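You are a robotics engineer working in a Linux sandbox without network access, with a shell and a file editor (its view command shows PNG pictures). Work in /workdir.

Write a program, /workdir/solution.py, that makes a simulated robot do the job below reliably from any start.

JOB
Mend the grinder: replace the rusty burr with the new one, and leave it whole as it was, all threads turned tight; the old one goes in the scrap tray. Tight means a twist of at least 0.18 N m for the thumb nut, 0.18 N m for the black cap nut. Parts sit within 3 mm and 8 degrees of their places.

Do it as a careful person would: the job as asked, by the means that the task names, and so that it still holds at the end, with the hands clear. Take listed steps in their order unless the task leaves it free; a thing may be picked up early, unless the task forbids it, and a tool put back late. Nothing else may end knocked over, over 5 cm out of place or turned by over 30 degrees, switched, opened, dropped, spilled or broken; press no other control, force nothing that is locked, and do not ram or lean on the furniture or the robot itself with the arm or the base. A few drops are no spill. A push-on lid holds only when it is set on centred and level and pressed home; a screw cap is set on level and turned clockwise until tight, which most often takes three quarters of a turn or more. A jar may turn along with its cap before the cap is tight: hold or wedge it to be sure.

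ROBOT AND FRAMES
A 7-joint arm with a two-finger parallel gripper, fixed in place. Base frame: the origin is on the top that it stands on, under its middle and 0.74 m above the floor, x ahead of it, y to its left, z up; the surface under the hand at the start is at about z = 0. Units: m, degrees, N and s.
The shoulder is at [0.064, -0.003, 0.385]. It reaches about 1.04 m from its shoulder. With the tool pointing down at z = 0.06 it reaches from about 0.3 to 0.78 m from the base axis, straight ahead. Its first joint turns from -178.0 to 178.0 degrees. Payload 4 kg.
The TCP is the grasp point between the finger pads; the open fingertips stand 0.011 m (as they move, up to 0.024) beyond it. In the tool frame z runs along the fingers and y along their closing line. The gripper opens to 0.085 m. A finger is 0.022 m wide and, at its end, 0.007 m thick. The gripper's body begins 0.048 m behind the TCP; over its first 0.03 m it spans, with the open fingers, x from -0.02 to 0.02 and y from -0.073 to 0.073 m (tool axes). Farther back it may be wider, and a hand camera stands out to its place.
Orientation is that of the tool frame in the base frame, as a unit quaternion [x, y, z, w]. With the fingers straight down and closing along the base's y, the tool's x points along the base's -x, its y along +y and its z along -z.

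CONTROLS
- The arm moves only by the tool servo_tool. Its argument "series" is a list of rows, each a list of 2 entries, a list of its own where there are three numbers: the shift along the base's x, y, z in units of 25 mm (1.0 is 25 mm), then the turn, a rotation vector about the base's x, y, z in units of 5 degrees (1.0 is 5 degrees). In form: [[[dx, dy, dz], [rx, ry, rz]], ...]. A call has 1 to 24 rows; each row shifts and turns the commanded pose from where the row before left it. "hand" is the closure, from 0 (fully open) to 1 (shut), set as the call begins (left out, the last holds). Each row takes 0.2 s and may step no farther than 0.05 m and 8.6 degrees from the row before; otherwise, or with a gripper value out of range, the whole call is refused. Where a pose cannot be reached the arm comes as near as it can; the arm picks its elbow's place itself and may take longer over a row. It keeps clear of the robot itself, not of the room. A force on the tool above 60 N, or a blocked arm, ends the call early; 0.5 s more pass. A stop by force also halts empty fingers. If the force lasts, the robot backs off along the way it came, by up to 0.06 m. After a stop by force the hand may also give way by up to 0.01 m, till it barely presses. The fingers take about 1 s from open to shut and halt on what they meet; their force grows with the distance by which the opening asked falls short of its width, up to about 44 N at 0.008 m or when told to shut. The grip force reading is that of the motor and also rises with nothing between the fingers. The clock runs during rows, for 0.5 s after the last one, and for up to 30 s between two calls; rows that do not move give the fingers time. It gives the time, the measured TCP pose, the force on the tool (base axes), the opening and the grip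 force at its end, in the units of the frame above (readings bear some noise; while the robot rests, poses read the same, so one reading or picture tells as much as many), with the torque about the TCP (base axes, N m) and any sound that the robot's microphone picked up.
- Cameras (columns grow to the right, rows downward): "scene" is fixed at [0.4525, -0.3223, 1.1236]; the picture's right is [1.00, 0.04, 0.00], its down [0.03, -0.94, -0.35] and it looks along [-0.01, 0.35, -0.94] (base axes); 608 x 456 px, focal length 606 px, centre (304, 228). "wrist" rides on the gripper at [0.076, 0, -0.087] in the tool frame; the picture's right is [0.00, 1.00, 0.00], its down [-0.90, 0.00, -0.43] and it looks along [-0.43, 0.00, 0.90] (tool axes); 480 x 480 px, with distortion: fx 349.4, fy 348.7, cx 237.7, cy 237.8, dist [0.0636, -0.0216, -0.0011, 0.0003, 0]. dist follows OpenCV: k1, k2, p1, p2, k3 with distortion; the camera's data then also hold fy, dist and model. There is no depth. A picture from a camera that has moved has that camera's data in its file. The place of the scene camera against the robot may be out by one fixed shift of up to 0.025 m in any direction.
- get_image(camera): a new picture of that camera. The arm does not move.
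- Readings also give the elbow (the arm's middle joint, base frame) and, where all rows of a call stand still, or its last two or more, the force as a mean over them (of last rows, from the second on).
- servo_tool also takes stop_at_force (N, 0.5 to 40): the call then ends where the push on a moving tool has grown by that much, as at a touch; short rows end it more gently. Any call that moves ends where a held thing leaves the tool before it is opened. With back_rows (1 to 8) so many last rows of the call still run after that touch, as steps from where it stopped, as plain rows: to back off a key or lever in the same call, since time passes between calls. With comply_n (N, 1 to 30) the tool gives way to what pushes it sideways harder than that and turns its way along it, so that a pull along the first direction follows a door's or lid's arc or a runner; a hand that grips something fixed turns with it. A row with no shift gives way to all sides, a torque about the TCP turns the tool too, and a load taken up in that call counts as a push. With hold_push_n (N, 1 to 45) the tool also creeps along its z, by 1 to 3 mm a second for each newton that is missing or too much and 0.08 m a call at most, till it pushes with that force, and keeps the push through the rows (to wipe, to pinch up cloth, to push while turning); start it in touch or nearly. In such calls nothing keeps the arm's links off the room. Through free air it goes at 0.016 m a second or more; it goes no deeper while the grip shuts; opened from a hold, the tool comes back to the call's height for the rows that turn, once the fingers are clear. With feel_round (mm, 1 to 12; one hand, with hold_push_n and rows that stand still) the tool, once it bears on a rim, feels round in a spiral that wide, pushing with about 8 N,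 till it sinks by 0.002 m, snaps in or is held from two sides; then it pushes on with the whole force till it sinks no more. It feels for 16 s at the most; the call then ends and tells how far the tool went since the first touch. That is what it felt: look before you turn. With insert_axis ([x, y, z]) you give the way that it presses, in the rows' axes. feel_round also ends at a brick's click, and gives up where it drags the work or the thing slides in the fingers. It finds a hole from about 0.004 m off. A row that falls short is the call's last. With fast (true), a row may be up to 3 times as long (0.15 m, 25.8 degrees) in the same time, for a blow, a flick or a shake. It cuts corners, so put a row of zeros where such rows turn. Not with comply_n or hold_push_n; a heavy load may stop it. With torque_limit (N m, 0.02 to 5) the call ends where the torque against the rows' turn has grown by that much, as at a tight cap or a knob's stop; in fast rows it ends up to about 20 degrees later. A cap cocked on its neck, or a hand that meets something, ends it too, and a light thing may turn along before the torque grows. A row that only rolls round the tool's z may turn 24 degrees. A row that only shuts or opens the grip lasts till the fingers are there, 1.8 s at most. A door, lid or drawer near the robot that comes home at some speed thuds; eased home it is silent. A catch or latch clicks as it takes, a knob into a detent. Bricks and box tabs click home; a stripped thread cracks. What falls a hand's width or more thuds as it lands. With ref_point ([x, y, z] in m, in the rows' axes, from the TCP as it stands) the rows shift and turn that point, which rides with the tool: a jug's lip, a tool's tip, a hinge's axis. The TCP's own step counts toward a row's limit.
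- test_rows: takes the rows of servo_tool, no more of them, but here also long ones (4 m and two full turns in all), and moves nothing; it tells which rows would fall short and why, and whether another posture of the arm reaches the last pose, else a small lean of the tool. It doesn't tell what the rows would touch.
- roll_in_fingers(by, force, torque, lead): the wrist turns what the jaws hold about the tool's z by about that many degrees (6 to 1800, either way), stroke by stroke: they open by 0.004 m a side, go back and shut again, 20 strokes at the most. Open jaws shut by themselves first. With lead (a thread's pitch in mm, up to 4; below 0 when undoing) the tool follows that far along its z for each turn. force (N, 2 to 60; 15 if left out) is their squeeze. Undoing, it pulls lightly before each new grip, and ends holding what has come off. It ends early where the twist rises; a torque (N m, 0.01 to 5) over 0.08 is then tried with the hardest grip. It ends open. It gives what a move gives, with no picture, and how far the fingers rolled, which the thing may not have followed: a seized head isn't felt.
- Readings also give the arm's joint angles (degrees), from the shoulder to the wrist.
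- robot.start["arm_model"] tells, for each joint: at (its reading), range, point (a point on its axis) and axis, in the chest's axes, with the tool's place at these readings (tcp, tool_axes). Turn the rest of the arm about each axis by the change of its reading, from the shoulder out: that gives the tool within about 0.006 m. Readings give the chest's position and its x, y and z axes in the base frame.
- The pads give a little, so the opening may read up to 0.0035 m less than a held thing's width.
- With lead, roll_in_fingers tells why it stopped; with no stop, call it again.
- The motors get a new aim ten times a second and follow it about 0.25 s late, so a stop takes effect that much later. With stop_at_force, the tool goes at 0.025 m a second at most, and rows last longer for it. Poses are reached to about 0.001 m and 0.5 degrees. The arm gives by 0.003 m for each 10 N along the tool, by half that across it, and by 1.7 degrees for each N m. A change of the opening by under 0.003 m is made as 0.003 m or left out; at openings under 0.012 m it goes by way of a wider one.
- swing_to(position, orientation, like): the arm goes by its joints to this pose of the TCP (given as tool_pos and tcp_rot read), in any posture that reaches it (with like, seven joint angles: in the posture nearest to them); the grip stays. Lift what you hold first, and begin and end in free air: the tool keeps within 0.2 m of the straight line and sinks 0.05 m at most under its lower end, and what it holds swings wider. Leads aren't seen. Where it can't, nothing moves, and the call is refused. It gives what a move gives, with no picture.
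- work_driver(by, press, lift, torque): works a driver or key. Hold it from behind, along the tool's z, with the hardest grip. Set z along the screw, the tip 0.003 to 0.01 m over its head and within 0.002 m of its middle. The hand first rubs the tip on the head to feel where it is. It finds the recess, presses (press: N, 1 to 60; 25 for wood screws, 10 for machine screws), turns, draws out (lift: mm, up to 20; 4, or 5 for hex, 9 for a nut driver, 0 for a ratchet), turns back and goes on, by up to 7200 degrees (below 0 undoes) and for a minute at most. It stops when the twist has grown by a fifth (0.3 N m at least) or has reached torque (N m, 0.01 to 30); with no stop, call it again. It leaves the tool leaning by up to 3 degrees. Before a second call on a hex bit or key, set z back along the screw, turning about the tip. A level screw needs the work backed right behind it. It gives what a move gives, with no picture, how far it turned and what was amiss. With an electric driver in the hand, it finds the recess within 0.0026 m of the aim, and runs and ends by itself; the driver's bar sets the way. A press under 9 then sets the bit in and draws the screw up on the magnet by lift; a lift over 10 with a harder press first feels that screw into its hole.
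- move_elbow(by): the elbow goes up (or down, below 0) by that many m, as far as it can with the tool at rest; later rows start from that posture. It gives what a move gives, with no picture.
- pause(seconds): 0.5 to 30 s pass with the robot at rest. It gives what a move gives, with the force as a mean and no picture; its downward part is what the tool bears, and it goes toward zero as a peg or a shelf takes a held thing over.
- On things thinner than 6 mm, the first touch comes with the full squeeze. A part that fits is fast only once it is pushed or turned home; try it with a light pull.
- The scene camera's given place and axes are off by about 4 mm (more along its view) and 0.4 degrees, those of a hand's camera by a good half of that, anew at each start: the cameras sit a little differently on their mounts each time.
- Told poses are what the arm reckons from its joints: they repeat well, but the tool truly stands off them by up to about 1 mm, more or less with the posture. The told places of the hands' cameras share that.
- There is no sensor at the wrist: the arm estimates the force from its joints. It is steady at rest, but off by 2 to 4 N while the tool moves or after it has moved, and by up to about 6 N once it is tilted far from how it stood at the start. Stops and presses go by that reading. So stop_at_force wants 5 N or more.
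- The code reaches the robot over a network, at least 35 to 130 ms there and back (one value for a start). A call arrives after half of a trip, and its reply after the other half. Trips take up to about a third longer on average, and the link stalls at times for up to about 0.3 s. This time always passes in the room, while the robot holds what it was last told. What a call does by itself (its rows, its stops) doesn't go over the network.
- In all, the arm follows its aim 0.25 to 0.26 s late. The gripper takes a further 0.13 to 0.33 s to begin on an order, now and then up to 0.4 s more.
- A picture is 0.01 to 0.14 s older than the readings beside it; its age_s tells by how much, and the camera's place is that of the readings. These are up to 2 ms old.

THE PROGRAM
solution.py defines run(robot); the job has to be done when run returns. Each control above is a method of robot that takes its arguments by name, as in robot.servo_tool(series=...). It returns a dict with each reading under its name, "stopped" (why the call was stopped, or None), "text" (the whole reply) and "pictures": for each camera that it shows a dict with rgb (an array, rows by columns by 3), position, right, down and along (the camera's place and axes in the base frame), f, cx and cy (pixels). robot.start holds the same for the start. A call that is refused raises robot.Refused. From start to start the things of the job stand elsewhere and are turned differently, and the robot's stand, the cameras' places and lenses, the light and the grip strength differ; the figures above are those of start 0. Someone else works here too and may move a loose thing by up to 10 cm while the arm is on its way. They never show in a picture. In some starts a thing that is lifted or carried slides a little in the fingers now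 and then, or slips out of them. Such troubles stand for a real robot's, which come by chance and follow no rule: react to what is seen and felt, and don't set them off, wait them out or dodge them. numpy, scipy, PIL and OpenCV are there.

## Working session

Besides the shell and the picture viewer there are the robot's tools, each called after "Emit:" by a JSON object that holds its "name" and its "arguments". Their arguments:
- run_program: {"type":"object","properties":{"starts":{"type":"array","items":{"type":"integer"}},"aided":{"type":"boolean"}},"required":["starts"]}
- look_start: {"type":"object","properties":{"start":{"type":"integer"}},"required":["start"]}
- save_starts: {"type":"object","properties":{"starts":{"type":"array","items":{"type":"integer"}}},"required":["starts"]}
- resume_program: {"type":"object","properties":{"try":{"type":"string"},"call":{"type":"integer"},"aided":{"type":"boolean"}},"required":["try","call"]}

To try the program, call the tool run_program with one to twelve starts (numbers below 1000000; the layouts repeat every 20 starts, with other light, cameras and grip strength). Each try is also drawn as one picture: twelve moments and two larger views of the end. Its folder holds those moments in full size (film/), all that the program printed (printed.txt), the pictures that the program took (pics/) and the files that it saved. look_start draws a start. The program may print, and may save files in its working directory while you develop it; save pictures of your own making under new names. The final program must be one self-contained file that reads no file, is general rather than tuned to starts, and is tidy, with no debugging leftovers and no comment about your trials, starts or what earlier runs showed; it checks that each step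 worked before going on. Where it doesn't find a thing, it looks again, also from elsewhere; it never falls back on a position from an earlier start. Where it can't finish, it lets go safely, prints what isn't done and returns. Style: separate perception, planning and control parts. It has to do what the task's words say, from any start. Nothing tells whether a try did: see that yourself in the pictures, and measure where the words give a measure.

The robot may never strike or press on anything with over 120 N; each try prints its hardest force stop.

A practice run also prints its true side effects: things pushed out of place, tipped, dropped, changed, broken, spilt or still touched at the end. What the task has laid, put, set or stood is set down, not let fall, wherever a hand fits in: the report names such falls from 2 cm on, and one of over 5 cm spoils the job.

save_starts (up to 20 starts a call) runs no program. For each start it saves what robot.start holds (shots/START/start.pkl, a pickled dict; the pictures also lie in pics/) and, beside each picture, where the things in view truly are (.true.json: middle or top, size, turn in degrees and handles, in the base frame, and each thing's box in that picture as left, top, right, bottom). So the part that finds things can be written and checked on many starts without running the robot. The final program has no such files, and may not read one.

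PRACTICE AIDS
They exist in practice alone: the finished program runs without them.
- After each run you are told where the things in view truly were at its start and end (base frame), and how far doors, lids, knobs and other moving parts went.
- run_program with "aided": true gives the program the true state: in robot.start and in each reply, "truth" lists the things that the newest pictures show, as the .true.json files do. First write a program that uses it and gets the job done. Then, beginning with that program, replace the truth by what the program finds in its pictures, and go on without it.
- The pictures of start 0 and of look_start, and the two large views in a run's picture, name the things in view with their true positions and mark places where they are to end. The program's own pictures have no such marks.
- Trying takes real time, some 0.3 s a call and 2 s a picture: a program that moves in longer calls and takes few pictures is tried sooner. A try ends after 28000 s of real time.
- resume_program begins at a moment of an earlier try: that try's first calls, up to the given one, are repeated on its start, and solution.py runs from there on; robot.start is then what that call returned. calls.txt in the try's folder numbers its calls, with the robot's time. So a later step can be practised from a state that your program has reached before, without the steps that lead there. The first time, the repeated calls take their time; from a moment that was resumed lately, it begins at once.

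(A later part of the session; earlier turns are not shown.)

```bash
cd /workdir; cat src/a_geometry* src/b_things*
```

```text
"""Replace the rusty burr of a hand grinder.

The file has four parts: geometry (shapes of the things and of the hand), perception
(finding those shapes in pictures), planning (grasps, parking places and paths) and
control (arm motions and the steps of the job). Lengths are in m and angles in degrees;
a pose is a 4 x 4 matrix in the base frame.
"""
import contextlib
import itertools
import math
from dataclasses import dataclass, replace
from functools import lru_cache, partial

import cv2
import numpy as np
from scipy import ndimage
from scipy.spatial import ConvexHull
from scipy.spatial.transform import Rotation


# ======================================================================================
# Geometry
# ======================================================================================

UP = np.array([0.0, 0.0, 1.0])


def unit(vector):
    return vector / np.maximum(np.linalg.norm(vector, axis=-1, keepdims=True), 1e-12)


def wrap(angle, period=360.0):
    return (angle + period / 2) % period - period / 2


def shift(x=0.0, y=0.0, z=0.0):
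    pose = np.eye(4)
    pose[:3, 3] = x, y, z
    return pose


def turn(x=0.0, y=0.0, z=0.0):
    """Pose of a rotation vector."""
    pose = np.eye(4)
    pose[:3, :3] = Rotation.from_rotvec([x, y, z], degrees=True).as_matrix()
    return pose


def inverse(pose):
    return np.linalg.inv(pose)


def apply(pose, points):
    return np.asarray(points, float) @ pose[:3, :3].T + pose[:3, 3]


def placed_at(pose, position):
    """The same orientation at another position."""
    pose = pose.copy()
    pose[:3, 3] = position
    return pose


def yaw_of(pose):
    return math.degrees(math.atan2(-pose[0, 1], pose[1, 1]))


def tilt_of(pose):
    return math.degrees(math.acos(np.clip(pose[2, 2], -1, 1)))


def turn_between(start, end):
    """Rotation vector, in base axes, that takes one orientation to another."""
    return Rotation.from_matrix(end[:3, :3] @ start[:3, :3].T).as_rotvec(degrees=True)


def tilted(pose, about, tilt):
    """The pose turned about a point of its own frame, by the least that gives it this tilt."""
    axis = np.cross(pose[:3, 2], UP)
    pivot = shift(*apply(pose, about))
    return pivot @ turn(*unit(axis) * (tilt_of(pose) - tilt)) @ inverse(pivot) @ pose


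def circle(radius, z, x=0.0, y=0.0, sides=32):
    angles = np.arange(sides) * 2 * np.pi / sides
    return np.column_stack([x + radius * np.cos(angles), y + radius * np.sin(angles), np.full(sides, z)])


def rectangle(half_x, half_y, z, x=0.0, y=0.0):
    return np.array([[x + i * half_x, y + j * half_y, z] for i, j in ((1, 1), (-1, 1), (-1, -1), (1, -1))])


class Solid:
    """A convex body."""

    def __init__(self, *corners):
        self.corners = np.vstack(corners)
        self.hull = ConvexHull(self.corners)
        self.planes = np.unique(self.hull.equations.round(7), axis=0)

    def edges(self):
        """Each edge as its two ends and the normals of the two faces that meet there."""
        normals = self.hull.equations[:, :3]
        for i, (face, neighbours) in enumerate(zip(self.hull.simplices, self.hull.neighbors)):
            for k, j in enumerate(neighbours):
                if j > i and normals[i] @ normals[j] < 0.9999:
                    yield (*self.corners[np.delete(face, k)], normals[i], normals[j])

    def contains(self, points, skin=0.0003):
        return (points @ self.planes[:, :3].T + self.planes[:, 3]).max(axis=1) < -skin

    def hides(self, points, eye, skin=0.0003):
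        """Whether the body lies between each point and the eye."""
        outside = points @ self.planes[:, :3].T + self.planes[:, 3] + skin
        rate = (eye - points) @ self.planes[:, :3].T
        crossing = -outside / np.where(np.abs(rate) < 1e-12, 1e-12, rate)
        enter = np.where(rate < 0, crossing, 0.0).max(axis=1)
        leave = np.where(rate >= 0, crossing, 1.0).min(axis=1)
        return np.maximum(enter, 0.0) < leave


def box(half_x, half_y, bottom, top, x=0.0, y=0.0):
    return Solid(rectangle(half_x, half_y, bottom, x, y), rectangle(half_x, half_y, top, x, y))


def lathe(*profile, x=0.0, y=0.0):
    """A round body from (radius, height) pairs."""
    return Solid(*(circle(radius, z, x, y) for radius, z in profile))


class Shape:
    """Convex solids and flat loops (holes, rims), with points sampled along all their edges.

    A loop runs anticlockwise when seen from the side on which it is visible.
    """

    def __init__(self, solids, loops=(), spacing=0.002):
        self.solids, self.loops = solids, loops
        self.corners = np.vstack([solid.corners for solid in solids])
        self.centre = (self.corners.min(axis=0) + self.corners.max(axis=0)) / 2
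        edges = [(*edge, False) for solid in solids for edge in solid.edges()]
        for loop in loops:
            normal = unit(np.cross(loop[1] - loop[0], loop[2] - loop[1]))
            edges += [(a, b, normal, normal, True) for a, b in zip(loop, np.roll(loop, 1, axis=0))]
        samples = []
        for a, b, left, right, drawn in edges:
            length = np.linalg.norm(b - a)
            count = max(1, round(length / spacing))
            for step in (np.arange(count) + 0.5) / count:
                samples.append([*(a + step * (b - a)), *(b - a) / count, *left, *right, drawn or left @ right < 0.5])
        samples = np.array(samples)
        samples = samples[~np.any([solid.contains(samples[:, :3]) for solid in solids], axis=0)]
        self.points, self.spans, self.left, self.right = np.split(samples[:, :12], 4, axis=1)
        self.sharp = samples[:, 12] > 0
        self.bulk = np.vstack([self.points[::2] * [share, share, 1] for share in (1, 0.66, 0.33, 0.05)])

    def hides(self, points, eye):
        return np.any([solid.hides(points, eye) for solid in self.solids], axis=0)

    def visible_edges(self, eye):
        """Sample points that an eye sees as outline or crease, with the stretch each stands for."""
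        sight = unit(eye - self.points)
        left, right = (sight * self.left).sum(axis=1), (sight * self.right).sum(axis=1)
        shown = ((left > 0) != (right > 0)) | (self.sharp & (np.minimum(left, right) > 0.1))
        points, spans = self.points[shown], self.spans[shown]
        seen = ~self.hides(points, eye)
        return points[seen], spans[seen]


# The hand. Its camera stands out on the tool's +x side, which is called its heading.

ARM_AXIS = np.array([0.06, 0.0])
FULL_GAP = 0.0852
CAMERA_MOUNT = shift(0.0758, 0.0, -0.0865) @ turn(y=-25.53) @ turn(z=90)


def tool_pose(position, heading, pitch=0.0):
    """Fingers down and the camera towards `heading`; a positive pitch lifts the camera."""
    return shift(*position) @ turn(z=heading) @ turn(y=-pitch) @ turn(x=180)


def heading_of(tool):
    return math.degrees(math.atan2(tool[0, 1], -tool[1, 1]))


def bearing_of(point):
    return math.degrees(math.atan2(point[1] - ARM_AXIS[1], point[0] - ARM_AXIS[0]))


def radius_of(point):
    return np.linalg.norm(np.asarray(point)[..., :2] - ARM_AXIS, axis=-1)


def wrist_angle(tool):
    """About where the last joint stands in this pose; it turns 175 degrees either way."""
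    return wrap(heading_of(tool) - bearing_of(tool[:3, 3]))


@lru_cache(maxsize=None)
def finger_shape(gap_mm):
    half = gap_mm / 2000
    tip = 0.0245 - 0.0135 * (2 * half / FULL_GAP) ** 2.6
    solids = []
    for side in (1, -1):
        back = side * (half + 0.009)
        solids += [
            box(0.011, 0.0035, tip - 0.038, tip, y=side * (half + 0.0035)),
            Solid(rectangle(0.008, 0.003, tip - 0.010, y=back), rectangle(0.0135, 0.008, tip - 0.040, y=back)),
            Solid(rectangle(0.015, 0.008, tip - 0.042, y=back), rectangle(0.0195, 0.008, -0.062, y=side * 0.016)),
            Solid(rectangle(0.0135, 0.008, tip - 0.045, y=side * (half + 0.02)),
                  rectangle(0.0135, 0.012, -0.05, y=side * (0.052 + 0.2 * half)))]
    return Shape(solids, spacing=0.005)


def fingers(gap):
    return finger_shape(max(0, round(gap * 1000)))


HAND_BODY = np.vstack([Shape([box(0.02, 0.05, -0.078, -0.048), box(0.035, 0.025, -0.125, -0.075, x=0.066)],
                             spacing=0.01).points]
                      + [circle(0.04 if z > -0.14 else 0.05, z, sides=20) for z in np.arange(-0.08, -0.36, -0.02)])


def hand_points(gap):
    return np.vstack([fingers(gap).points, HAND_BODY])


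# The things. Each has its origin under its axis, at its foot; the grinder's x runs through its
# two studs and its crank points along +y.

STUD_X = 0.085
BOARD_HALF, BOARD_TOP = np.array([0.112, 0.062]), 0.07
STUD_TOP, SPINDLE_TOP = 0.087, 0.166
THREAD_PITCH = 0.001
TRAY_FLOOR = 0.004

GRINDER = Shape([box(0.119, 0.07, 0.0, 0.01), box(0.105, 0.055, 0.01, 0.063), box(*BOARD_HALF, 0.063, BOARD_TOP),
                 box(0.005, 0.009, 0.03, 0.04, y=-0.064),
                 box(0.004, 0.004, BOARD_TOP, 0.156), lathe((0.003, 0.156), (0.003, SPINDLE_TOP))]
                + [lathe((0.003, BOARD_TOP), (0.003, STUD_TOP), x=x) for x in (-STUD_X, STUD_X)], spacing=0.003)


@dataclass(eq=False)
class Kind:
    """What a thing looks like, how it can lie and how it is held."""
    shape: Shape
    colour: str
    symmetry: float             # the turn about its axis after which it looks the same; 0 if round
    fill: float = 0.8           # the share of its outline that shows this colour
    sure: float = 0.33          # the score from which a fit is believed
    grip: float = 0.0           # height of the TCP over its foot when it is held upright
    width: float = 0.0          # between the fingers
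    slack: float = 0.016        # how much wider than that the fingers open
    headings: tuple = tuple(range(0, 360, 15))      # of the hand against the thing, the best first
    handle: tuple = None        # where the fingertips can take it when it has fallen over
    rolls: tuple = (0,)         # turns about its y that give the ways it can lie

    def settled(self, pose):
        """About how it comes to lie on the table when it is let go in this pose."""
        tilt = min(np.abs(self.rolls), key=lambda roll: abs(roll - tilt_of(pose)))
        return resting(self.shape, tilted(pose, self.shape.centre, tilt), 0.0)

    def plainest(self, pose, last):
        """Of poses that look the same: a plain ring counts as upright, a long thing as turned least from `last`."""
        if self.rolls == (0, 90) and tilt_of(pose) > 90:
            return pose @ shift(*2 * self.shape.centre) @ turn(y=180)
        if self.symmetry == 180 and last is not None and pose[:3, 1] @ last[:3, 1] < 0:
            return pose @ turn(z=180)
        return pose


def through_hole(loop, height):
    return [loop + height * UP, loop[::-1]]


THREAD_MOUTH = circle(0.0044, 0.0, sides=12)[::-1]
BURR_SHAPE = Shape([lathe((0.019, 0.0), (0.0215, 0.004), (0.011, 0.024)), lathe((0.012, 0.018), (0.012, 0.036))],
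                   through_hole(rectangle(0.0044, 0.0044, 0.0), 0.036))
NEW_BURR = Kind(BURR_SHAPE, 'steel', 90, fill=0.35, sure=0.28, grip=0.05, width=0.024, handle=(0, 0, 0.029),
                rolls=(0, 106, 180))
RUSTY_BURR = replace(NEW_BURR, colour='rust', fill=0.55)
HOPPER = Kind(Shape([box(0.029, 0.1, 0.0, 0.006), lathe((0.025, 0.006), (0.025, 0.024)),
                     lathe((0.025, 0.024), (0.042, 0.0515)), lathe((0.0133, 0.0515), (0.0133, 0.06))],
                    [circle(0.039, 0.0515), rectangle(0.0075, 0.039, 0.053), circle(0.006, 0.06, sides=16)]
                    + [circle(0.004, 0.006, y=y, sides=12) for y in (-STUD_X, STUD_X)], spacing=0.003),
              'red', 180, fill=0.6, grip=0.07, width=0.026, slack=0.008, headings=(-90, 90), rolls=(0, 75))
THUMB_NUT = Kind(Shape([lathe((0.0079, 0.0), (0.0079, 0.008)), lathe((0.0133, 0.008), (0.0133, 0.022))],
                       [THREAD_MOUTH, circle(0.0034, 0.022, sides=12)]),
                 'yellow', 0, grip=0.034, width=0.026, slack=0.012, handle=(0, 0, 0.015), rolls=(0, 90, 180))
COLLAR = Kind(Shape([lathe((0.017, 0.0), (0.017, 0.014))], through_hole(circle(0.0076, 0.0, sides=16), 0.014)),
              'black', 0, grip=0.0265, width=0.034, handle=(0, 0, 0.007), rolls=(0, 90))
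CRANK = Kind(Shape([box(0.012, 0.012, 0.0, 0.012), box(0.0075, 0.043, 0.0, 0.01, y=0.055),
                    lathe((0.0065, 0.01), (0.012, 0.0255), (0.012, 0.0405), (0.0058, 0.048), y=0.088)],
                   through_hole(rectangle(0.0045, 0.0045, 0.0), 0.012)),
             'steel', 360, fill=0.5, grip=0.026, width=0.024, headings=(-90, 90), handle=(0, 0.088, 0.033),
             rolls=(0, 82, -82))
CAP_NUT = Kind(Shape([lathe((0.013, 0.0), (0.013, 0.015), (0.0113, 0.0193), (0.0065, 0.0214), (0.001, 0.022))],
                     [THREAD_MOUTH]),
               'black', 0, grip=0.028, width=0.026, slack=0.012, handle=(0, 0, 0.01), rolls=(0, 90, 180))
TRAY = Kind(Shape([box(0.065, 0.05, 0.0, TRAY_FLOOR)]
                  + [box(0.0015, 0.05, 0.0, 0.03, x=x) for x in (-0.0635, 0.0635)]
                  + [box(0.065, 0.0015, 0.0, 0.03, y=y) for y in (-0.0485, 0.0485)], spacing=0.004), 'blue', 180)

# The colours that each body may be taken for.
LOOKS = {GRINDER: (), TRAY.shape: (), BURR_SHAPE: ('steel', 'rust'), HOPPER.shape: ('rust',), CRANK.shape: ('steel',),
         THUMB_NUT.shape: ('yellow', 'rust'), COLLAR.shape: ('black', 'steel'), CAP_NUT.shape: ('black', 'steel')}


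@dataclass(eq=False)
class Thing:
    name: str
    kind: Kind
    seat: np.ndarray = None     # its place in the grinder's frame
    threaded: bool = False
    pose: np.ndarray = None     # where it stands; None while it is held or not known
    last: np.ndarray = None     # where it was last seen or let go
    tight: bool = False         # whether the hand has turned it tight


def grinder_parts():
    """The parts of the whole grinder, in the order in which they come off."""
    return [Thing('cap nut', CAP_NUT, shift(z=0.156), threaded=True),
            Thing('crank', CRANK, shift(z=0.144)),
            Thing('collar', COLLAR, shift(z=0.13)),
            Thing('left thumb nut', THUMB_NUT, shift(-STUD_X, 0.0, 0.076), threaded=True),
            Thing('right thumb nut', THUMB_NUT, shift(STUD_X, 0.0, 0.076), threaded=True),
            Thing('hopper', HOPPER, shift(z=BOARD_TOP) @ turn(z=90)),
            Thing('rusty burr', RUSTY_BURR, shift(z=BOARD_TOP))]


def resting(shape, pose, level):
    """The pose raised or lowered till the shape stands on this level."""
    return shift(z=level - apply(pose, shape.corners)[:, 2].min()) @ pose
```

```bash
cd /workdir; cat src/c_perception*
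```

```text
# ======================================================================================
# Perception
# ======================================================================================

# How far a pose may be off before a fit: along and about x, y and z.
ON_LEVEL = (0.004, 0.004, 0.0001, 0.1, 0.1, 15)
CROOKED = (0.004, 0.004, 0.004, 10, 10, 10)
ON_POST = (0.0002, 0.0002, 0.004, 0.1, 0.1, 6)
IN_FINGERS = (0.00005, 0.00005, 0.002, 0.1, 0.1, 0.1)
SHIFTED = (0.0007, 0.0005, 0.003, 2, 3, 3)


class View:
    """A picture with its camera. `gap` is the finger gap if the hand's camera took it."""

    def __init__(self, picture, tint=None, gap=None):
        rgb = picture['rgb'].astype(np.float32)
        self.size = np.array(rgb.shape[1::-1])
        self.focal = np.array([picture['f'], picture.get('fy', picture['f'])])
        self.middle = np.array([picture['cx'], picture['cy']])
        self.distortion = np.array(picture.get('dist', np.zeros(5)), float)
        axes = np.column_stack([picture['right'], picture['down'], picture['along']])
        self.pose = shift(*picture['position']) @ turn(*Rotation.from_matrix(axes).as_rotvec(degrees=True))
        self.tool = None if gap is None else self.pose @ inverse(CAMERA_MOUNT)
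        self.hand = [] if gap is None else [(fingers(gap), self.tool)]
        self.light = cv2.GaussianBlur((rgb / 255) ** 2.2, (0, 0), 0.7)
        logs = np.log(cv2.GaussianBlur(rgb, (0, 0), 1.0) + 8)
        across, down = (cv2.Sobel(logs, cv2.CV_32F, *order) / 8 for order in ((1, 0), (0, 1)))
        self.slopes = np.dstack([(a * b).mean(axis=2) for a, b in ((across, across), (across, down), (down, down))])
        self.chroma, self.level = logs[..., [0, 2]] - logs[..., [1]], logs.max(axis=2)
        if tint is None:
            tint = np.median(self.chroma[self.level > np.percentile(self.level, 60)], axis=0)
        self._balance(tint)
        self.move_camera(self.pose)

    def move_camera(self, pose):
        self.pose = pose
        self.hand_mask = self.silhouette(self.hand, grow=8)

    def add_to_hand(self, shape, held):
        self.hand.append((shape, self.tool @ held))
        self.move_camera(self.pose)

    def balance_on(self, points):
        """Take the table's colour from these points, most of which show it."""
        pixels = np.round(self.project(points)).astype(int).clip(0, self.size - 1)
        self._balance(np.median(self.chroma[pixels[:, 1], pixels[:, 0]], axis=0))

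    def _balance(self, tint):
        """Colours are log ratios against the table, which cancels the camera's cast and exposure."""
        plain = self.level > np.percentile(self.level, 80)
        for tolerance in (0.08, 0.05, 0.03):
            alike = (np.linalg.norm(self.chroma - tint, axis=2) < tolerance) & (self.level > np.median(self.level) - 0.3)
            if alike.mean() > 0.05:
                plain, tint = alike, np.median(self.chroma[alike], axis=0)
        self.tint = tint
        red, blue = np.moveaxis(self.chroma - tint, 2, 0)
        bright = self.level - np.median(self.level[plain])
        warmth = np.clip((red - blue) / 2, 0, np.clip(-0.25 * bright, 0, 0.07))
        table = (np.hypot(red - warmth, blue + warmth) < 0.055) & (bright > -0.6)
        # Steel mirrors the table, so it also shows by its flutes and edges. The crank's knob is tan.
        rough = cv2.morphologyEx(bright, cv2.MORPH_GRADIENT, disc(2)) > 0.16
        steel = opened((rough | ~table) & (red < 0.2) & (np.abs(blue - 0.1) < 0.35), 2)
        steel = opened(ndimage.binary_fill_holes(~opened(~steel, 3)), 4)
        self.masks = {'table': table,
                      'glare': (self.level > np.log(250)) & (bright > 0.05),
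                      'steel': steel,
                      'yellow': (blue < -0.35) & (red < 0.4),
                      'red': (red > 0.42) & (blue > 0.0),
                      'rust': (red > 0.2) & (red - blue > 0.41) & (blue > -0.35),
                      'blue': (blue > 0.45) & (red < -0.15),
                      'black': (bright < -0.55) & (red < 0.12) & (blue > 0.04) & (blue < 0.5)}

    def mask(self, colour):
        return self.masks[colour] & ~self.hand_mask

    def pixels(self, points):
        """Pixels of points in the camera's frame."""
        x, y = (points[:, :2] / np.maximum(points[:, 2:], 0.005)).T
        k1, k2, p1, p2, k3 = self.distortion
        r = np.minimum(x * x + y * y, 1.5)
        gain = 1 + r * (k1 + r * (k2 + r * k3))
        bent = [x * gain + 2 * p1 * x * y + p2 * (r + 2 * x * x), y * gain + p1 * (r + 2 * y * y) + 2 * p2 * x * y]
        return np.column_stack(bent) * self.focal + self.middle

    def project(self, points):
        return self.pixels(apply(inverse(self.pose), points))

    def lookup(self, mask, points):
        """The mask's value at each point; False outside the picture."""
        pixels = np.round(self.project(points)).astype(int)
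        inside = ((pixels >= 0) & (pixels < self.size)).all(axis=1)
        pixels[~inside] = 0
        return inside & mask[pixels[:, 1], pixels[:, 0]]

    def on_level(self, pixel, level):
        """The point at that height which a pixel shows."""
        ideal = cv2.undistortPoints(((pixel - self.middle) / self.focal).reshape(1, 1, 2), np.eye(3), self.distortion)
        ray = self.pose[:3, :3] @ np.append(ideal, 1.0)
        return self.pose[:3, 3] + ray * (level - self.pose[2, 3]) / min(ray[2], -1e-3)

    def silhouette(self, bodies, grow=0):
        mask = np.zeros(self.size[::-1], np.uint8)
        for shape, pose in bodies:
            to_camera = inverse(self.pose) @ pose
            for solid in shape.solids:
                corners = apply(to_camera, solid.corners)
                if corners[:, 2].min() > 0.0:
                    outline = cv2.convexHull(np.round(self.pixels(corners).clip(-4000, 4000) * 4).astype(np.int32))
                    cv2.fillConvexPoly(mask, outline, 1, shift=2)
        return grown(mask, grow)

    def edge_support(self, shape, pose, offsets):
        """How much of the shape's edges would lie on the picture's, for each offset of its position."""
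        points, spans = shape.visible_edges(apply(inverse(pose), self.pose[:3, 3]))
        every = slice(None, None, len(points) // 120 + 1)
        pixels = self.project(apply(pose, points[every]))
        along = self.project(apply(pose, points[every] + spans[every])) - pixels
        x, y = unit(along).T
        centre = apply(pose, [shape.centre])
        moved = (pixels + (self.project(centre + offsets) - self.project(centre))[:, None]).astype(np.float32)
        slopes = cv2.remap(self.slopes * ~self.hand_mask[..., None], moved[..., 0], moved[..., 1], cv2.INTER_LINEAR)
        energy = np.maximum((slopes * np.column_stack([y * y, -2 * x * y, x * x])).sum(axis=2), 0)
        return energy / (energy + 0.05 ** 2) @ np.linalg.norm(along, axis=1)

    def match_edges(self, shape, to_camera, reach, scenery):
        """Look up to `reach` pixels to either side of the shape's visible edges for edges in the picture."""
        points, spans = shape.visible_edges(inverse(to_camera)[:3, 3])
        seen = apply(to_camera, points)
        pixels = self.pixels(seen)
        keep = (seen[:, 2] > 0.02) & ((pixels > reach + 3) & (pixels < self.size - reach - 4)).all(axis=1)
        for other, pose in self.hand + scenery:
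            to_other = inverse(pose) @ self.pose
            keep[keep] = ~other.hides(apply(to_other, seen[keep]), to_other[:3, 3])
        points, pixels = points[keep], pixels[keep]
        along = self.pixels(apply(to_camera, points + spans[keep])) - pixels
        normals = unit(along)[:, ::-1] * [1, -1]
        offsets, weights = self._nearest_edges(pixels, normals, reach) if keep.any() else (np.zeros(0), np.zeros(0))
        return Edges(points, pixels + offsets[:, None] * normals, normals, weights, np.linalg.norm(along, axis=1))

    def _nearest_edges(self, pixels, normals, reach):
        steps = np.arange(-reach - 1, reach + 1.01, 0.5)
        grid = (pixels[:, None] + steps[:, None] * normals[:, None]).astype(np.float32)
        profile = cv2.remap(self.light, grid[..., 0], grid[..., 1], cv2.INTER_LINEAR)
        slope = np.linalg.norm(profile[:, 2:] - profile[:, :-2], axis=2)
        before, here, after = slope[:, :-2], slope[:, 1:-1], slope[:, 2:]
        grey = (profile[:, 2:-2].mean(axis=2) + 1e-4) ** (1 / 2.2)
        contrast = here / (2.2 * grey ** 1.2 * (grey + 0.12))
        strength = contrast ** 2 / (contrast ** 2 + 0.08 ** 2) * ((here >= before) & (here > after))
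        steps = steps[2:-2]
        best = np.arange(len(pixels)), (strength * np.exp(-0.5 * (steps / reach) ** 2)).argmax(axis=1)
        peak = (before - after)[best] / np.minimum((before - 2 * here + after)[best], -1e-9)
        return steps[best[1]] + 0.25 * peak.clip(-1, 1), strength[best]


@dataclass
class Edges:
    """Points of a shape, the picture's edges found for them, and how clear and how long those are."""
    points: np.ndarray
    pixels: np.ndarray
    normals: np.ndarray
    weights: np.ndarray
    lengths: np.ndarray


@dataclass
class Match:
    pose: np.ndarray
    score: float


def best(matches):
    return max(matches, key=lambda match: match.score, default=Match(None, 0.0))


def ranked(matches):
    return sorted(matches, key=lambda match: -match.score)


def disc(radius):
    return cv2.getStructuringElement(cv2.MORPH_ELLIPSE, (2 * radius + 1, 2 * radius + 1))


def opened(mask, radius):
    return cv2.morphologyEx(mask.astype(np.uint8), cv2.MORPH_OPEN, disc(radius)) > 0


def grown(mask, radius):
    return cv2.dilate(mask.astype(np.uint8), disc(radius)) > 0


def nudge(change):
    """Pose of three shifts and three turns."""
    return shift(*change[:3]) @ turn(*change[3:6])


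def fit_edges(shape, views, to_camera, spread, reaches, scenery=()):
    """Find the numbers x, expected within `spread` of zero, that lay the shape on the pictures' edges.

    `to_camera(x, view)` is the shape's pose in a camera. Returns x and the share of the
    shape's visible edges that the pictures then confirm.
    """
    spread = np.array(spread, float)
    x, score = np.zeros(len(spread)), 0.0
    for reach in reaches:
        found = [view.match_edges(shape, to_camera(x * spread, view), reach, list(scenery)) for view in views]

        def misses(at):
            return np.concatenate([((view.pixels(apply(to_camera(at * spread, view), edges.points)) - edges.pixels)
                                    * edges.normals).sum(axis=1) for view, edges in zip(views, found)])

        evidence = np.concatenate([edges.weights * edges.lengths for edges in found])
        miss, step = misses(x), np.zeros(len(x))
        slopes = np.column_stack([(misses(x + 1e-3 * axis) - miss) / 1e-3 for axis in np.eye(len(x))])
        for scale in (reach, reach / 2, reach / 4):
            weights = evidence / 2.5 / (1 + ((miss + slopes @ step) / scale) ** 2)
            step = -np.linalg.solve(slopes.T @ (weights[:, None] * slopes) + np.eye(len(x)),
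                                    slopes.T @ (weights * miss) + x)
        x = x + step
        confirmed = evidence @ np.exp(-0.5 * ((miss + slopes @ step) / 0.8) ** 2)
        score = confirmed / (sum(edges.lengths.sum() for edges in found) + 30)
    return x * spread, float(score)


def fit_pose(shape, views, pose, spread, scenery, axes):
    """Refine a pose; `spread` is how far it may be off along and about `axes`.

    Blur and shade make things look a little larger or smaller, so the size is fitted too.
    """
    rest, middle = inverse(axes) @ pose, shift(*shape.centre)

    def to_camera(x, view):
        swell = middle @ np.diag([1 + x[6]] * 3 + [1]) @ inverse(middle)
        return inverse(view.pose) @ axes @ nudge(x) @ rest @ swell

    spread = (*spread, 0.0004 / np.abs(shape.corners - shape.centre).max())
    change, score = fit_edges(shape, views, to_camera, spread, (6, 4, 3, 2, 2), scenery)
    return Match(axes @ nudge(change) @ rest, score)


def slide(shape, views, pose, reach=0.012):
    """Shift a pose sideways to where the shape's edges meet the most edges of the pictures."""
    steps = np.arange(-reach, reach + 0.0005, 0.001)
    offsets = np.stack(np.meshgrid(steps, steps, 0.0), axis=-1).reshape(-1, 3)
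    return shift(*offsets[sum(view.edge_support(shape, pose, offsets) for view in views).argmax()]) @ pose


def blobs(mask, split=0):
    """Each patch of a mask with its area and middle; also the lumps of a patch that are thicker than `split`."""
    count, labels, stats, middles = cv2.connectedComponentsWithStats(mask.astype(np.uint8))
    areas = stats[:, cv2.CC_STAT_AREA]
    found = [(labels == i, areas[i], middles[i]) for i in range(1, count) if areas[i] >= 20]
    lumps = blobs(opened(mask, split)) if split else []
    return found + [lump for lump in lumps if lump[1] < 0.6 * areas[labels[lump[0]][0]]]


def spot_grinder(view):
    """Rough pose of the grinder, front and back unknown: two yellow nuts with the red hopper between."""
    nuts = [view.on_level(middle, 0.094) for _, _, middle in blobs(view.mask('yellow'))]
    red = view.mask('red')
    plate = np.vstack([circle(0.015, 0.076, x=x) for x in (-0.056, 0.056)] + [circle(0.036, 0.115)])
    matches = [Match(None, 0.25)]
    for i, one in enumerate(nuts):
        for other in nuts[:i]:
            x, y, _ = (one + other) / 2
            misfit = abs(np.linalg.norm(one - other) / (2 * STUD_X) - 1)
            if misfit < 0.12 and 0.2 < radius_of([x, y]) < 0.9:
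                pose = shift(x, y) @ turn(z=math.degrees(math.atan2(*(one - other)[1::-1])))
                matches.append(Match(pose, view.lookup(red, apply(pose, plate)).mean() - misfit))
    return best(matches).pose


def measure_grinder(views, rough, parts):
    """Fit the whole grinder and the mounting error of the hand's camera to pictures from several sides."""
    solids = GRINDER.solids + [Solid(apply(part.seat, solid.corners))
                               for part in parts for solid in part.kind.shape.solids]
    whole = Shape(solids, [apply(part.seat, loop) for part in parts for loop in part.kind.shape.loops], spacing=0.003)
    spread = [0.005, 0.005, 0.001, 0, 0, 2] + [0.003, 0.003, 0.003, 0.3, 0.3, 0.3]
    fits = []
    for start in (rough, rough @ turn(z=180)):
        x, score = fit_edges(whole, views, lambda x, view: inverse(view.pose @ nudge(x[6:])) @ start @ nudge(x),
                             spread, (10, 8, 6, 4, 3, 2, 2))
        fits.append((Match(start @ nudge(x), score), nudge(x[6:])))
    return max(fits, key=lambda fit: fit[0].score)


class Finder:
    """Looks for one kind of thing among the bodies whose places are known."""

    def __init__(self, kind, grinder, scenery):
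        self.kind, self.grinder, self.scenery = kind, grinder, scenery
        self._patches = lru_cache(maxsize=None)(self._unexplained)

    def _unexplained(self, view):
        """Pixels of the thing's colour that no known body accounts for."""
        alike = [(shape, pose) for shape, pose in self.scenery if self.kind.colour in LOOKS[shape]]
        return opened(view.mask(self.kind.colour) & ~view.silhouette(alike, grow=4), 1)

    def sightings(self, view):
        """For each patch of the right colour and size on the table or the grinder, the poses that would give it."""
        hidden = view.silhouette(self.scenery, grow=3) | view.hand_mask
        ground = view.mask('table') | hidden
        found = []
        for patch, area, middle in blobs(self._patches(view), split=7):
            if ground[grown(patch, 8) & ~grown(patch, 4)].mean() > 0.4:
                found.append(self._explain(view, patch, area, middle, hidden))
        return list(filter(None, found))

    def _levels(self, view, pixel):
        """Heights of the surfaces that a thing seen at this pixel may be standing on."""
        def local(level):
            return apply(inverse(self.grinder), view.on_level(pixel, level + self.kind.shape.centre[2]))[:2]

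        levels = [] if (np.abs(local(0.0)) < BOARD_HALF).all() else [0.0]
        levels += [level for level in (BOARD_TOP, 0.076, 0.085) if (np.abs(local(level)) < BOARD_HALF).all()]
        reach = 0.02 + np.linalg.norm(self.kind.shape.centre[:2])
        return levels + [level for level in (0.1, 0.115, 0.13, 0.144, 0.156, 0.165)
                         if np.linalg.norm(local(level)) < reach]

    def _explain(self, view, patch, area, middle, hidden):
        shape, matches = self.kind.shape, []
        step = 6 if np.ptp(shape.corners, axis=0).max() > 0.1 else 22.5
        for level in self._levels(view, middle):
            for roll in self.kind.rolls:
                period = 360 if roll % 180 else self.kind.symmetry
                tries = []
                for yaw in np.arange(0, max(period, 1), step):
                    pose = resting(shape, turn(z=yaw) @ turn(y=roll), level)
                    match = self._lay_over(view, pose, patch, area, middle, hidden)
                    if match is None:
                        break
                    tries.append(match)
                matches += ranked(tries)[:2 if step < 10 else 4]
        return ranked(match for match in matches if match.score > 0.35 * self.kind.fill)

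    def _lay_over(self, view, pose, patch, area, middle, hidden):
        """Slide the pose under a patch and score the overlap; None if their sizes differ too much."""
        centre = apply(pose, self.kind.shape.centre)
        target = view.on_level(middle, centre[2])
        pose = shift(*(target - centre)) @ pose
        for last in (False, True):
            outline = view.silhouette([(self.kind.shape, pose)]) & (patch | ~hidden)
            moments = cv2.moments(outline.astype(np.uint8), True)
            if not 0.25 * area < moments['m00'] < 3 * area / self.kind.fill:
                return None
            if last:
                shared = np.count_nonzero(outline & patch)
                return Match(pose, shared / (area + moments['m00'] - shared))
            drawn = np.array([moments['m10'], moments['m01']]) / moments['m00']
            pose = shift(*(target - view.on_level(drawn, centre[2]))) @ pose

    def candidates(self, view):
        """Places worth a closer look."""
        return [best(self.track([view], match.pose) for match in matches[:3]) for matches in self.sightings(view)]

    def identify(self, views, guess):
        """The best explanation of what close pictures show near a guessed pose."""
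        shape = self.kind.shape
        near = apply(guess, shape.centre)
        poses = [match.pose for view in views for matches in self.sightings(view) for match in matches
                 if np.linalg.norm((apply(match.pose, shape.centre) - near)[:2]) < 0.05]
        poses.append(slide(shape, views, guess, reach=0.03))
        fits = ranked(self.track(views, pose) for pose in poses)
        if 0.1 < fits[0].score < self.kind.sure + 0.08:
            crooked = self._fit_crooked(views, fits[:4])
            fits = [crooked] if crooked.score > fits[0].score + 0.06 else fits
        return self.either_way_up(views, fits[0])

    def _fit_crooked(self, views, fits):
        """The best fit among poses that lean, as on an edge or on another thing."""
        shape, chance = self.kind.shape, np.random.default_rng(0)
        crooked = []
        for i in range(60):
            pose = fits[i % len(fits)].pose
            centre, foot = apply(pose, shape.centre), apply(pose, shape.corners)[:, 2].min()
            axes = placed_at(pose, centre)
            reach = np.minimum(30, np.degrees(0.015 / np.abs(shape.corners - shape.centre).max(axis=0)[[1, 0]]))
            pose = axes @ turn(*chance.uniform(-reach, reach)) @ inverse(axes) @ pose
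            pose = resting(shape, pose, foot + chance.choice([0, 0, 0.01, 0.02]))
            crooked.append(self.refine(views, slide(shape, views, pose), CROOKED))
        return best(self.refine(views, match.pose, CROOKED) for match in ranked(crooked)[:5])

    def either_way_up(self, views, match):
        """A nut has much the same outline from both ends, so try it turned over as well."""
        if 180 not in self.kind.rolls:
            return match
        other = self.refine(views, match.pose @ shift(z=2 * self.kind.handle[2]) @ turn(y=180), SHIFTED)
        return other if other.score > match.score + 0.02 else match

    def track(self, views, pose):
        """Fit a thing that lies as the pose says, but maybe a little to one side."""
        return self.refine(views, slide(self.kind.shape, views, pose), ON_LEVEL)

    def follow(self, views, pose, spread, axes):
        """Fit a thing that may have slid along the z of `axes` or swung about their y."""
        match = self.refine(views, pose, spread, axes)
        if match.score > self.kind.sure + 0.12:
            return match
        moved = best(self.refine(views, axes @ shift(z=slid) @ turn(y=swung) @ inverse(axes) @ pose, SHIFTED, axes)
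                     for slid in (-0.008, -0.004, 0, 0.004, 0.008) for swung in range(-24, 25, 6))
        return moved if moved.score > match.score + 0.06 else match

    def refine(self, views, pose, spread, axes=None):
        axes = shift(*apply(pose, self.kind.shape.centre)) if axes is None else axes
        match = fit_pose(self.kind.shape, views, pose, spread, self.scenery, axes)
        return Match(match.pose, match.score * self._colour_agreement(views, match.pose))

    def _colour_agreement(self, views, pose):
        """1 if the thing's colour fills its outline and ends there, else less."""
        shared = either = 0
        for view in views:
            outline = view.silhouette([(self.kind.shape, pose)])
            colour = view.mask(self.kind.colour) | view.mask('glare')
            shared += np.count_nonzero(outline & colour)
            either += np.count_nonzero((outline & ~view.hand_mask) | (self._patches(view) & grown(outline, 8)))
        return min(1.0, shared / (either + 1) / self.kind.fill)
```

```bash
cd /workdir; cat src/d_planning*
```

```text
# ======================================================================================
# Planning
# ======================================================================================

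MAP_REACH, FINE_CELL, COARSE_CELL = 0.9, 0.002, 0.006
UNSEEN_SLOPE, UNSEEN_HEIGHT = 2.5, 0.3
SHOULDER, WRIST_LENGTH, WRIST_RANGE = np.array([*ARM_AXIS, 0.385]), 0.31, (0.25, 0.725)
SWEEP = 105         # the arm works within this bearing to either side
STROKE = 300
PITCHES = (-38, -27, -15, 0, 15, 32, 43, 55)
SELF_RIGHTING = 20  # a part that is set down at this tilt drops on to its foot


def cells(points, cell):
    """Rows and columns of a map that is centred on the arm."""
    index = np.floor((points[:, :2] - ARM_AXIS + MAP_REACH) / cell).astype(int)
    return tuple(index.clip(0, round(2 * MAP_REACH / cell) - 1).T)


class Table:
    """The places that pictures have shown to be bare table, or where a known thing has stood."""

    def __init__(self):
        steps = (np.arange(round(2 * MAP_REACH / COARSE_CELL)) + 0.5) * COARSE_CELL - MAP_REACH
        x, y = np.meshgrid(steps + ARM_AXIS[0], steps + ARM_AXIS[1], indexing='ij')
        self.points = np.dstack([x, y, np.zeros_like(x)])
        self.seen = np.zeros(x.shape, bool)

    def add_view(self, view):
        self.seen |= view.lookup(opened(view.mask('table'), 2), self.points.reshape(-1, 3)).reshape(self.seen.shape)

    def add_body(self, shape, pose):
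        foot = np.zeros(self.seen.shape, bool)
        foot[cells(apply(pose, shape.bulk), COARSE_CELL)] = True
        self.seen |= ndimage.binary_fill_holes(grown(foot, 3))

    def top(self):
        return max(blobs(~opened(~self.seen, 2)), key=lambda blob: blob[1])[0]


class Terrain:
    """A height map of the known bodies. Where the table has not been seen, it rises steeply."""

    def __init__(self, table, bodies):
        self.table, top = table, table.top()
        size = (round(2 * MAP_REACH / FINE_CELL),) * 2
        heights = np.zeros(size, np.float32)
        solids = [apply(pose, solid.corners) for shape, pose in bodies for solid in shape.solids]
        for corners in sorted(solids, key=lambda corners: corners[:, 2].max()):
            outline = cv2.convexHull(np.column_stack(cells(corners, FINE_CELL)[::-1]).astype(np.int32))
            cv2.fillConvexPoly(heights, outline, float(corners[:, 2].max()))
        self.to_edge = ndimage.distance_transform_edt(top) * COARSE_CELL
        self.to_body = ndimage.distance_transform_edt(cv2.resize(heights, top.shape) <= 0) * COARSE_CELL
        unseen = np.minimum(ndimage.distance_transform_edt(~top) * COARSE_CELL * UNSEEN_SLOPE, UNSEEN_HEIGHT)
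        heights = np.maximum(heights, cv2.resize(unseen.astype(np.float32), size))
        self.heights = {margin: cv2.dilate(heights, disc(round(margin / FINE_CELL))) for margin in (0.0, 0.006, 0.014)}

    def headroom(self, points, margin):
        """How far the points stay above everything that is within `margin` of them, seen from above."""
        return float((points[:, 2] - self.heights[margin][cells(points, FINE_CELL)]).min())

    def admits(self, tool, gap, margin):
        """Whether the open hand fits there. Walls are not mapped, so a leaning wrist has to stay over the table."""
        wrist = apply(tool, [[0, 0, -WRIST_LENGTH]])
        if not within_reach(tool) or (tilt_of(tool) < 160 and self.to_edge[cells(wrist, COARSE_CELL)][0] < 0.07):
            return False
        return self.headroom(apply(tool, hand_points(gap)), margin) > -0.002


def within_reach(tool):
    """A hand that leans steeply needs its wrist well out from the base, or the elbow drops."""
    wrist, nearest = apply(tool, [0, 0, -WRIST_LENGTH]), 0.2 if tilt_of(tool) > 160 else 0.33
    return (WRIST_RANGE[0] < np.linalg.norm(wrist - SHOULDER) < WRIST_RANGE[1] and radius_of(wrist) > nearest
            and abs(bearing_of(wrist)) < SWEEP and abs(wrist_angle(tool)) < 160)


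def within_sight(point):
    """Whether the hand can come near enough for a close look."""
    return 0.15 < radius_of(point) < MAP_REACH and abs(bearing_of(point)) < SWEEP + 10


def viewpoint(point, height, wrist):
    """The hand above a point, or as near to it as the arm comes."""
    farthest = math.sqrt(0.71 ** 2 - (height + WRIST_LENGTH - SHOULDER[2]) ** 2)
    bearing, radius = np.clip(bearing_of(point), -SWEEP, SWEEP), np.clip(radius_of(point), 0.3, farthest)
    return tool_pose(apply(shift(*ARM_AXIS) @ turn(z=bearing), [radius, 0, height]), bearing + wrist)


def route(terrain, start, goal, points, clearance, floor):
    """Poses from above `start` to above `goal`, round the arm's base and over what is in the way.

    The hand travels upright and leans only at the two ends. The points, given in the tool's
    frame, keep `clearance` from all bodies and `floor` from the table.
    """
    ends = np.array([[bearing_of(tool[:3, 3]), radius_of(tool[:3, 3]), wrist_angle(tool),
                      *turn_between(turn(x=180), turn(z=-heading_of(tool)) @ tool)] for tool in (start, goal)])
    stations = [ends[0], *(ends * [1, 1, 1, 0, 0, 0] if np.abs(ends[:, 3:]).max() > 20 else []), ends[1]]
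    samples = [ends[0]]
    for here, there in zip(stations, stations[1:]):
        swept, stretched, rolled, *leaning = there - here
        length = math.hypot(math.radians(swept) * ends[:, 1].max(), stretched)
        count = max(length / 0.02, (abs(swept + rolled) + np.linalg.norm(leaning)) / 8,
                    abs(goal[2, 3] - start[2, 3]) / 0.03 / (len(stations) - 1), 1)
        samples += list(np.linspace(here, there, math.ceil(count) + 1)[1:])
    poses, lowest = [], []
    for bearing, radius, wrist, *lean in samples:
        poses.append(shift(*ARM_AXIS) @ turn(z=bearing) @ shift(radius) @ turn(z=wrist) @ turn(*lean) @ turn(x=180))
        swept_points = apply(poses[-1], points)
        lowest.append(max(clearance - terrain.headroom(swept_points, 0.014), floor - swept_points[:, 2].min()))
    rows = np.arange(len(poses))
    lowest = (np.array(lowest) - 0.03 * np.abs(rows - rows[:, None])).max(axis=1)
    direct = np.linspace(max(start[2, 3], lowest[0]), max(goal[2, 3], lowest[-1]), len(poses))
    return [shift(z=height) @ pose for height, pose in zip(np.maximum(lowest, direct), poses)]


@dataclass
class Grasp:
    tool: np.ndarray
    handle: tuple       # the point of the thing that the fingers centre
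    gap: float
    regrasps: int       # how often it has yet to be set down till it is held along its axis, as for fitting it
    next_pitch: float   # of the hand when it sets the thing down again
    cost: float


def square_grasps(thing, grinder):
    """Grasps along the axis. The hopper and the crank should go back the way round that they were."""
    kind = thing.kind
    for heading in kind.headings:
        tool = tool_pose([0, 0, kind.grip], heading)
        same_way = kind.symmetry < 180 or within_reach(grinder @ thing.seat @ tool)
        if same_way or kind.symmetry == 180:
            cost = 0.5 * (not same_way) + 0.5 * (kind is CRANK and heading > 0)
            yield Grasp(thing.pose @ tool, (0, 0, 0), kind.width + kind.slack, 0, 0, cost)


def slanted_grasps(thing):
    """Grasps with the fingertips from which a pitch of the hand stands the thing up, or helps towards that."""
    kind, axis = thing.kind, thing.pose[:3, 2]
    foot = apply(thing.pose, kind.shape.corners)[:, 2].min()
    if abs(axis[2]) > 0.9:
        ways = [(heading, kind.handle, kind.width, True) for heading in range(0, 360, 15)]
    else:
        towards = math.degrees(math.atan2(axis[1], axis[0]))
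        middle, length = (*kind.handle[:2], kind.shape.centre[2]), 2 * kind.shape.centre[2]
        ways = [(towards + side, kind.handle, kind.width, True) for side in (0, 180)]
        ways += [(towards + side, middle, length, False) for side in (-90, 90)]
    for heading, handle, width, across_axis in ways:
        lean = math.degrees(math.atan2(axis @ turn(z=heading)[:3, 0], axis[2]))
        stands = 2 if abs(axis[2] + 1) < 0.3 else 1
        outcomes = [(0, stands + 1)]
        if across_axis:
            outcomes.append((math.copysign(np.clip(abs(lean) - SELF_RIGHTING, 0, 70), lean), stands))
        for pitch in PITCHES:
            tool = tool_pose(apply(thing.pose, handle), heading, pitch) @ shift(z=-0.018)
            tool = shift(z=max(0.0, foot + 0.002 - apply(tool, fingers(width).corners)[:, 2].min())) @ tool
            for change, regrasps in outcomes:
                if PITCHES[0] - 1 <= pitch + change <= PITCHES[-1] + 1:
                    steepest = max(abs(pitch), abs(pitch + change))
                    yield Grasp(tool, handle, width + 0.016, regrasps, pitch + change, regrasps + steepest / 200)


def grasps(thing, grinder, terrain, heading):
    """The grasps that leave the open hand clear, the best first. `heading` is the hand's present one."""
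    found = list(square_grasps(thing, grinder)) if tilt_of(thing.pose) < 40 else []
    if thing.kind.handle:
        found += slanted_grasps(thing)
    found = [grasp for grasp in found if terrain.admits(grasp.tool, grasp.gap, 0.0)]
    for grasp in found:
        grasp.cost += 0.4 * (not terrain.admits(grasp.tool, grasp.gap, 0.006))
        grasp.cost += (abs(wrist_angle(grasp.tool)) + abs(wrap(heading_of(grasp.tool) - heading))) / 1500
    return sorted(found, key=lambda grasp: grasp.cost)


def pushes_upright(thing, terrain):
    """For a thing on its side: the way to push it back on to its foot, and poses of the shut hand to start from."""
    corners = apply(thing.pose, thing.kind.shape.corners)
    way = -unit(thing.pose[:3, 2] * [1, 1, 0])
    start, heading = corners[corners[:, 2].argmax()] + 0.012 * UP - 0.028 * way, math.degrees(math.atan2(*way[1::-1]))
    tools = [tool_pose(start, heading + side) for side in (0, 180, 90, -90)]
    return 0.065 * way, [tool for tool in tools if terrain.admits(tool, 0.0, 0.0)]


def standing_at(shape, held, orientation, place, level):
    """The hand's pose with that orientation in which the thing held rests over a place."""
    thing = orientation @ held
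    thing = shift(*(place[:2] - apply(thing, shape.centre)[:2])) @ thing
    return resting(shape, thing, level) @ inverse(held)


def free_places(terrain, scene, near):
    """Points of the bare table, the best first: close by, in easy reach and away from the edges."""
    places = terrain.table.points[::3, ::3].reshape(-1, 3)
    to_edge, to_body = (room[cells(places, COARSE_CELL)] for room in (terrain.to_edge, terrain.to_body))
    radius = radius_of(places)
    cost = (np.linalg.norm(places[:, :2] - near[:2], axis=1) + 3 * np.maximum(0, 0.11 - to_edge)
            + 2 * np.maximum(0, np.abs(radius - 0.5) - 0.12)
            + 0.15 * ~scene.lookup(opened(scene.mask('table'), 10), places))
    usable = (np.minimum(to_edge, to_body) > 0.03) & (np.abs(radius - 0.5) < 0.2)
    return places[usable][np.argsort(cost[usable])]


def parking_poses(thing, held, grasp, places, grinder, terrain):
    """Poses of the hand for setting a thing down so that it can be taken again, and by a better grasp if need be."""
    shape, orientation = thing.kind.shape, tool_pose([0, 0, 0], 0, grasp.next_pitch)

    def improves(pose):
        after = grasps(replace(thing, pose=thing.kind.settled(pose)), grinder, terrain, 0)
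        return after and after[0].regrasps < grasp.regrasps

    for room, improve in ((0.035, grasp.regrasps > 0), (0.015, False)):
        for place in places[:600:6] if improve else places:
            for wrist in sorted(range(-120, 121, 30 if improve else 15), key=abs):
                tool = standing_at(shape, held, turn(z=bearing_of(place) + wrist) @ orientation, place, 0.0)
                outline = cells(apply(tool @ held, shape.bulk), COARSE_CELL)
                if min(terrain.to_edge[outline].min(), terrain.to_body[outline].min()) < room:
                    continue
                if terrain.admits(tool, grasp.gap, 0.014) and (not improve or improves(tool @ held)):
                    yield tool
                    break


def tray_poses(shape, held, gap, tray, terrain):
    """Poses of the hand for setting a thing down in the tray; it leans only where it has to."""
    options = itertools.product((0, 10, -10, 20, -20, 30, 45), np.linspace(-0.03, 0.03, 5),
                                np.linspace(-0.016, 0.016, 3), (0, -45, 45))
    for lean, x, y, wrist in sorted(options, key=lambda option: abs(option[0]) / 200 + math.hypot(*option[1:3])):
        place = apply(tray, [x, y, 0])
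        orientation = turn(z=bearing_of(place)) @ turn(y=-lean) @ tool_pose([0, 0, 0], wrist)
        tool = standing_at(shape, held, orientation, place, TRAY_FLOOR)
        if within_reach(shift(z=0.05) @ tool) and terrain.admits(tool, gap, 0.0):
            yield tool


def seated_poses(part, grinder, held):
    """Poses of the hand with the part in its seat, the best first. A nut starts with the wrist wound back."""
    wanted = STROKE / 2 - 10 if part.threaded else 0
    tools = [grinder @ part.seat @ turn(z=yaw) @ inverse(held) for yaw in np.arange(0, 360, part.kind.symmetry or 10)]
    if part.kind.symmetry < 180:
        tools.sort(key=lambda tool: abs(wrist_angle(tool) - wanted))
    return list(filter(within_reach, tools))
```

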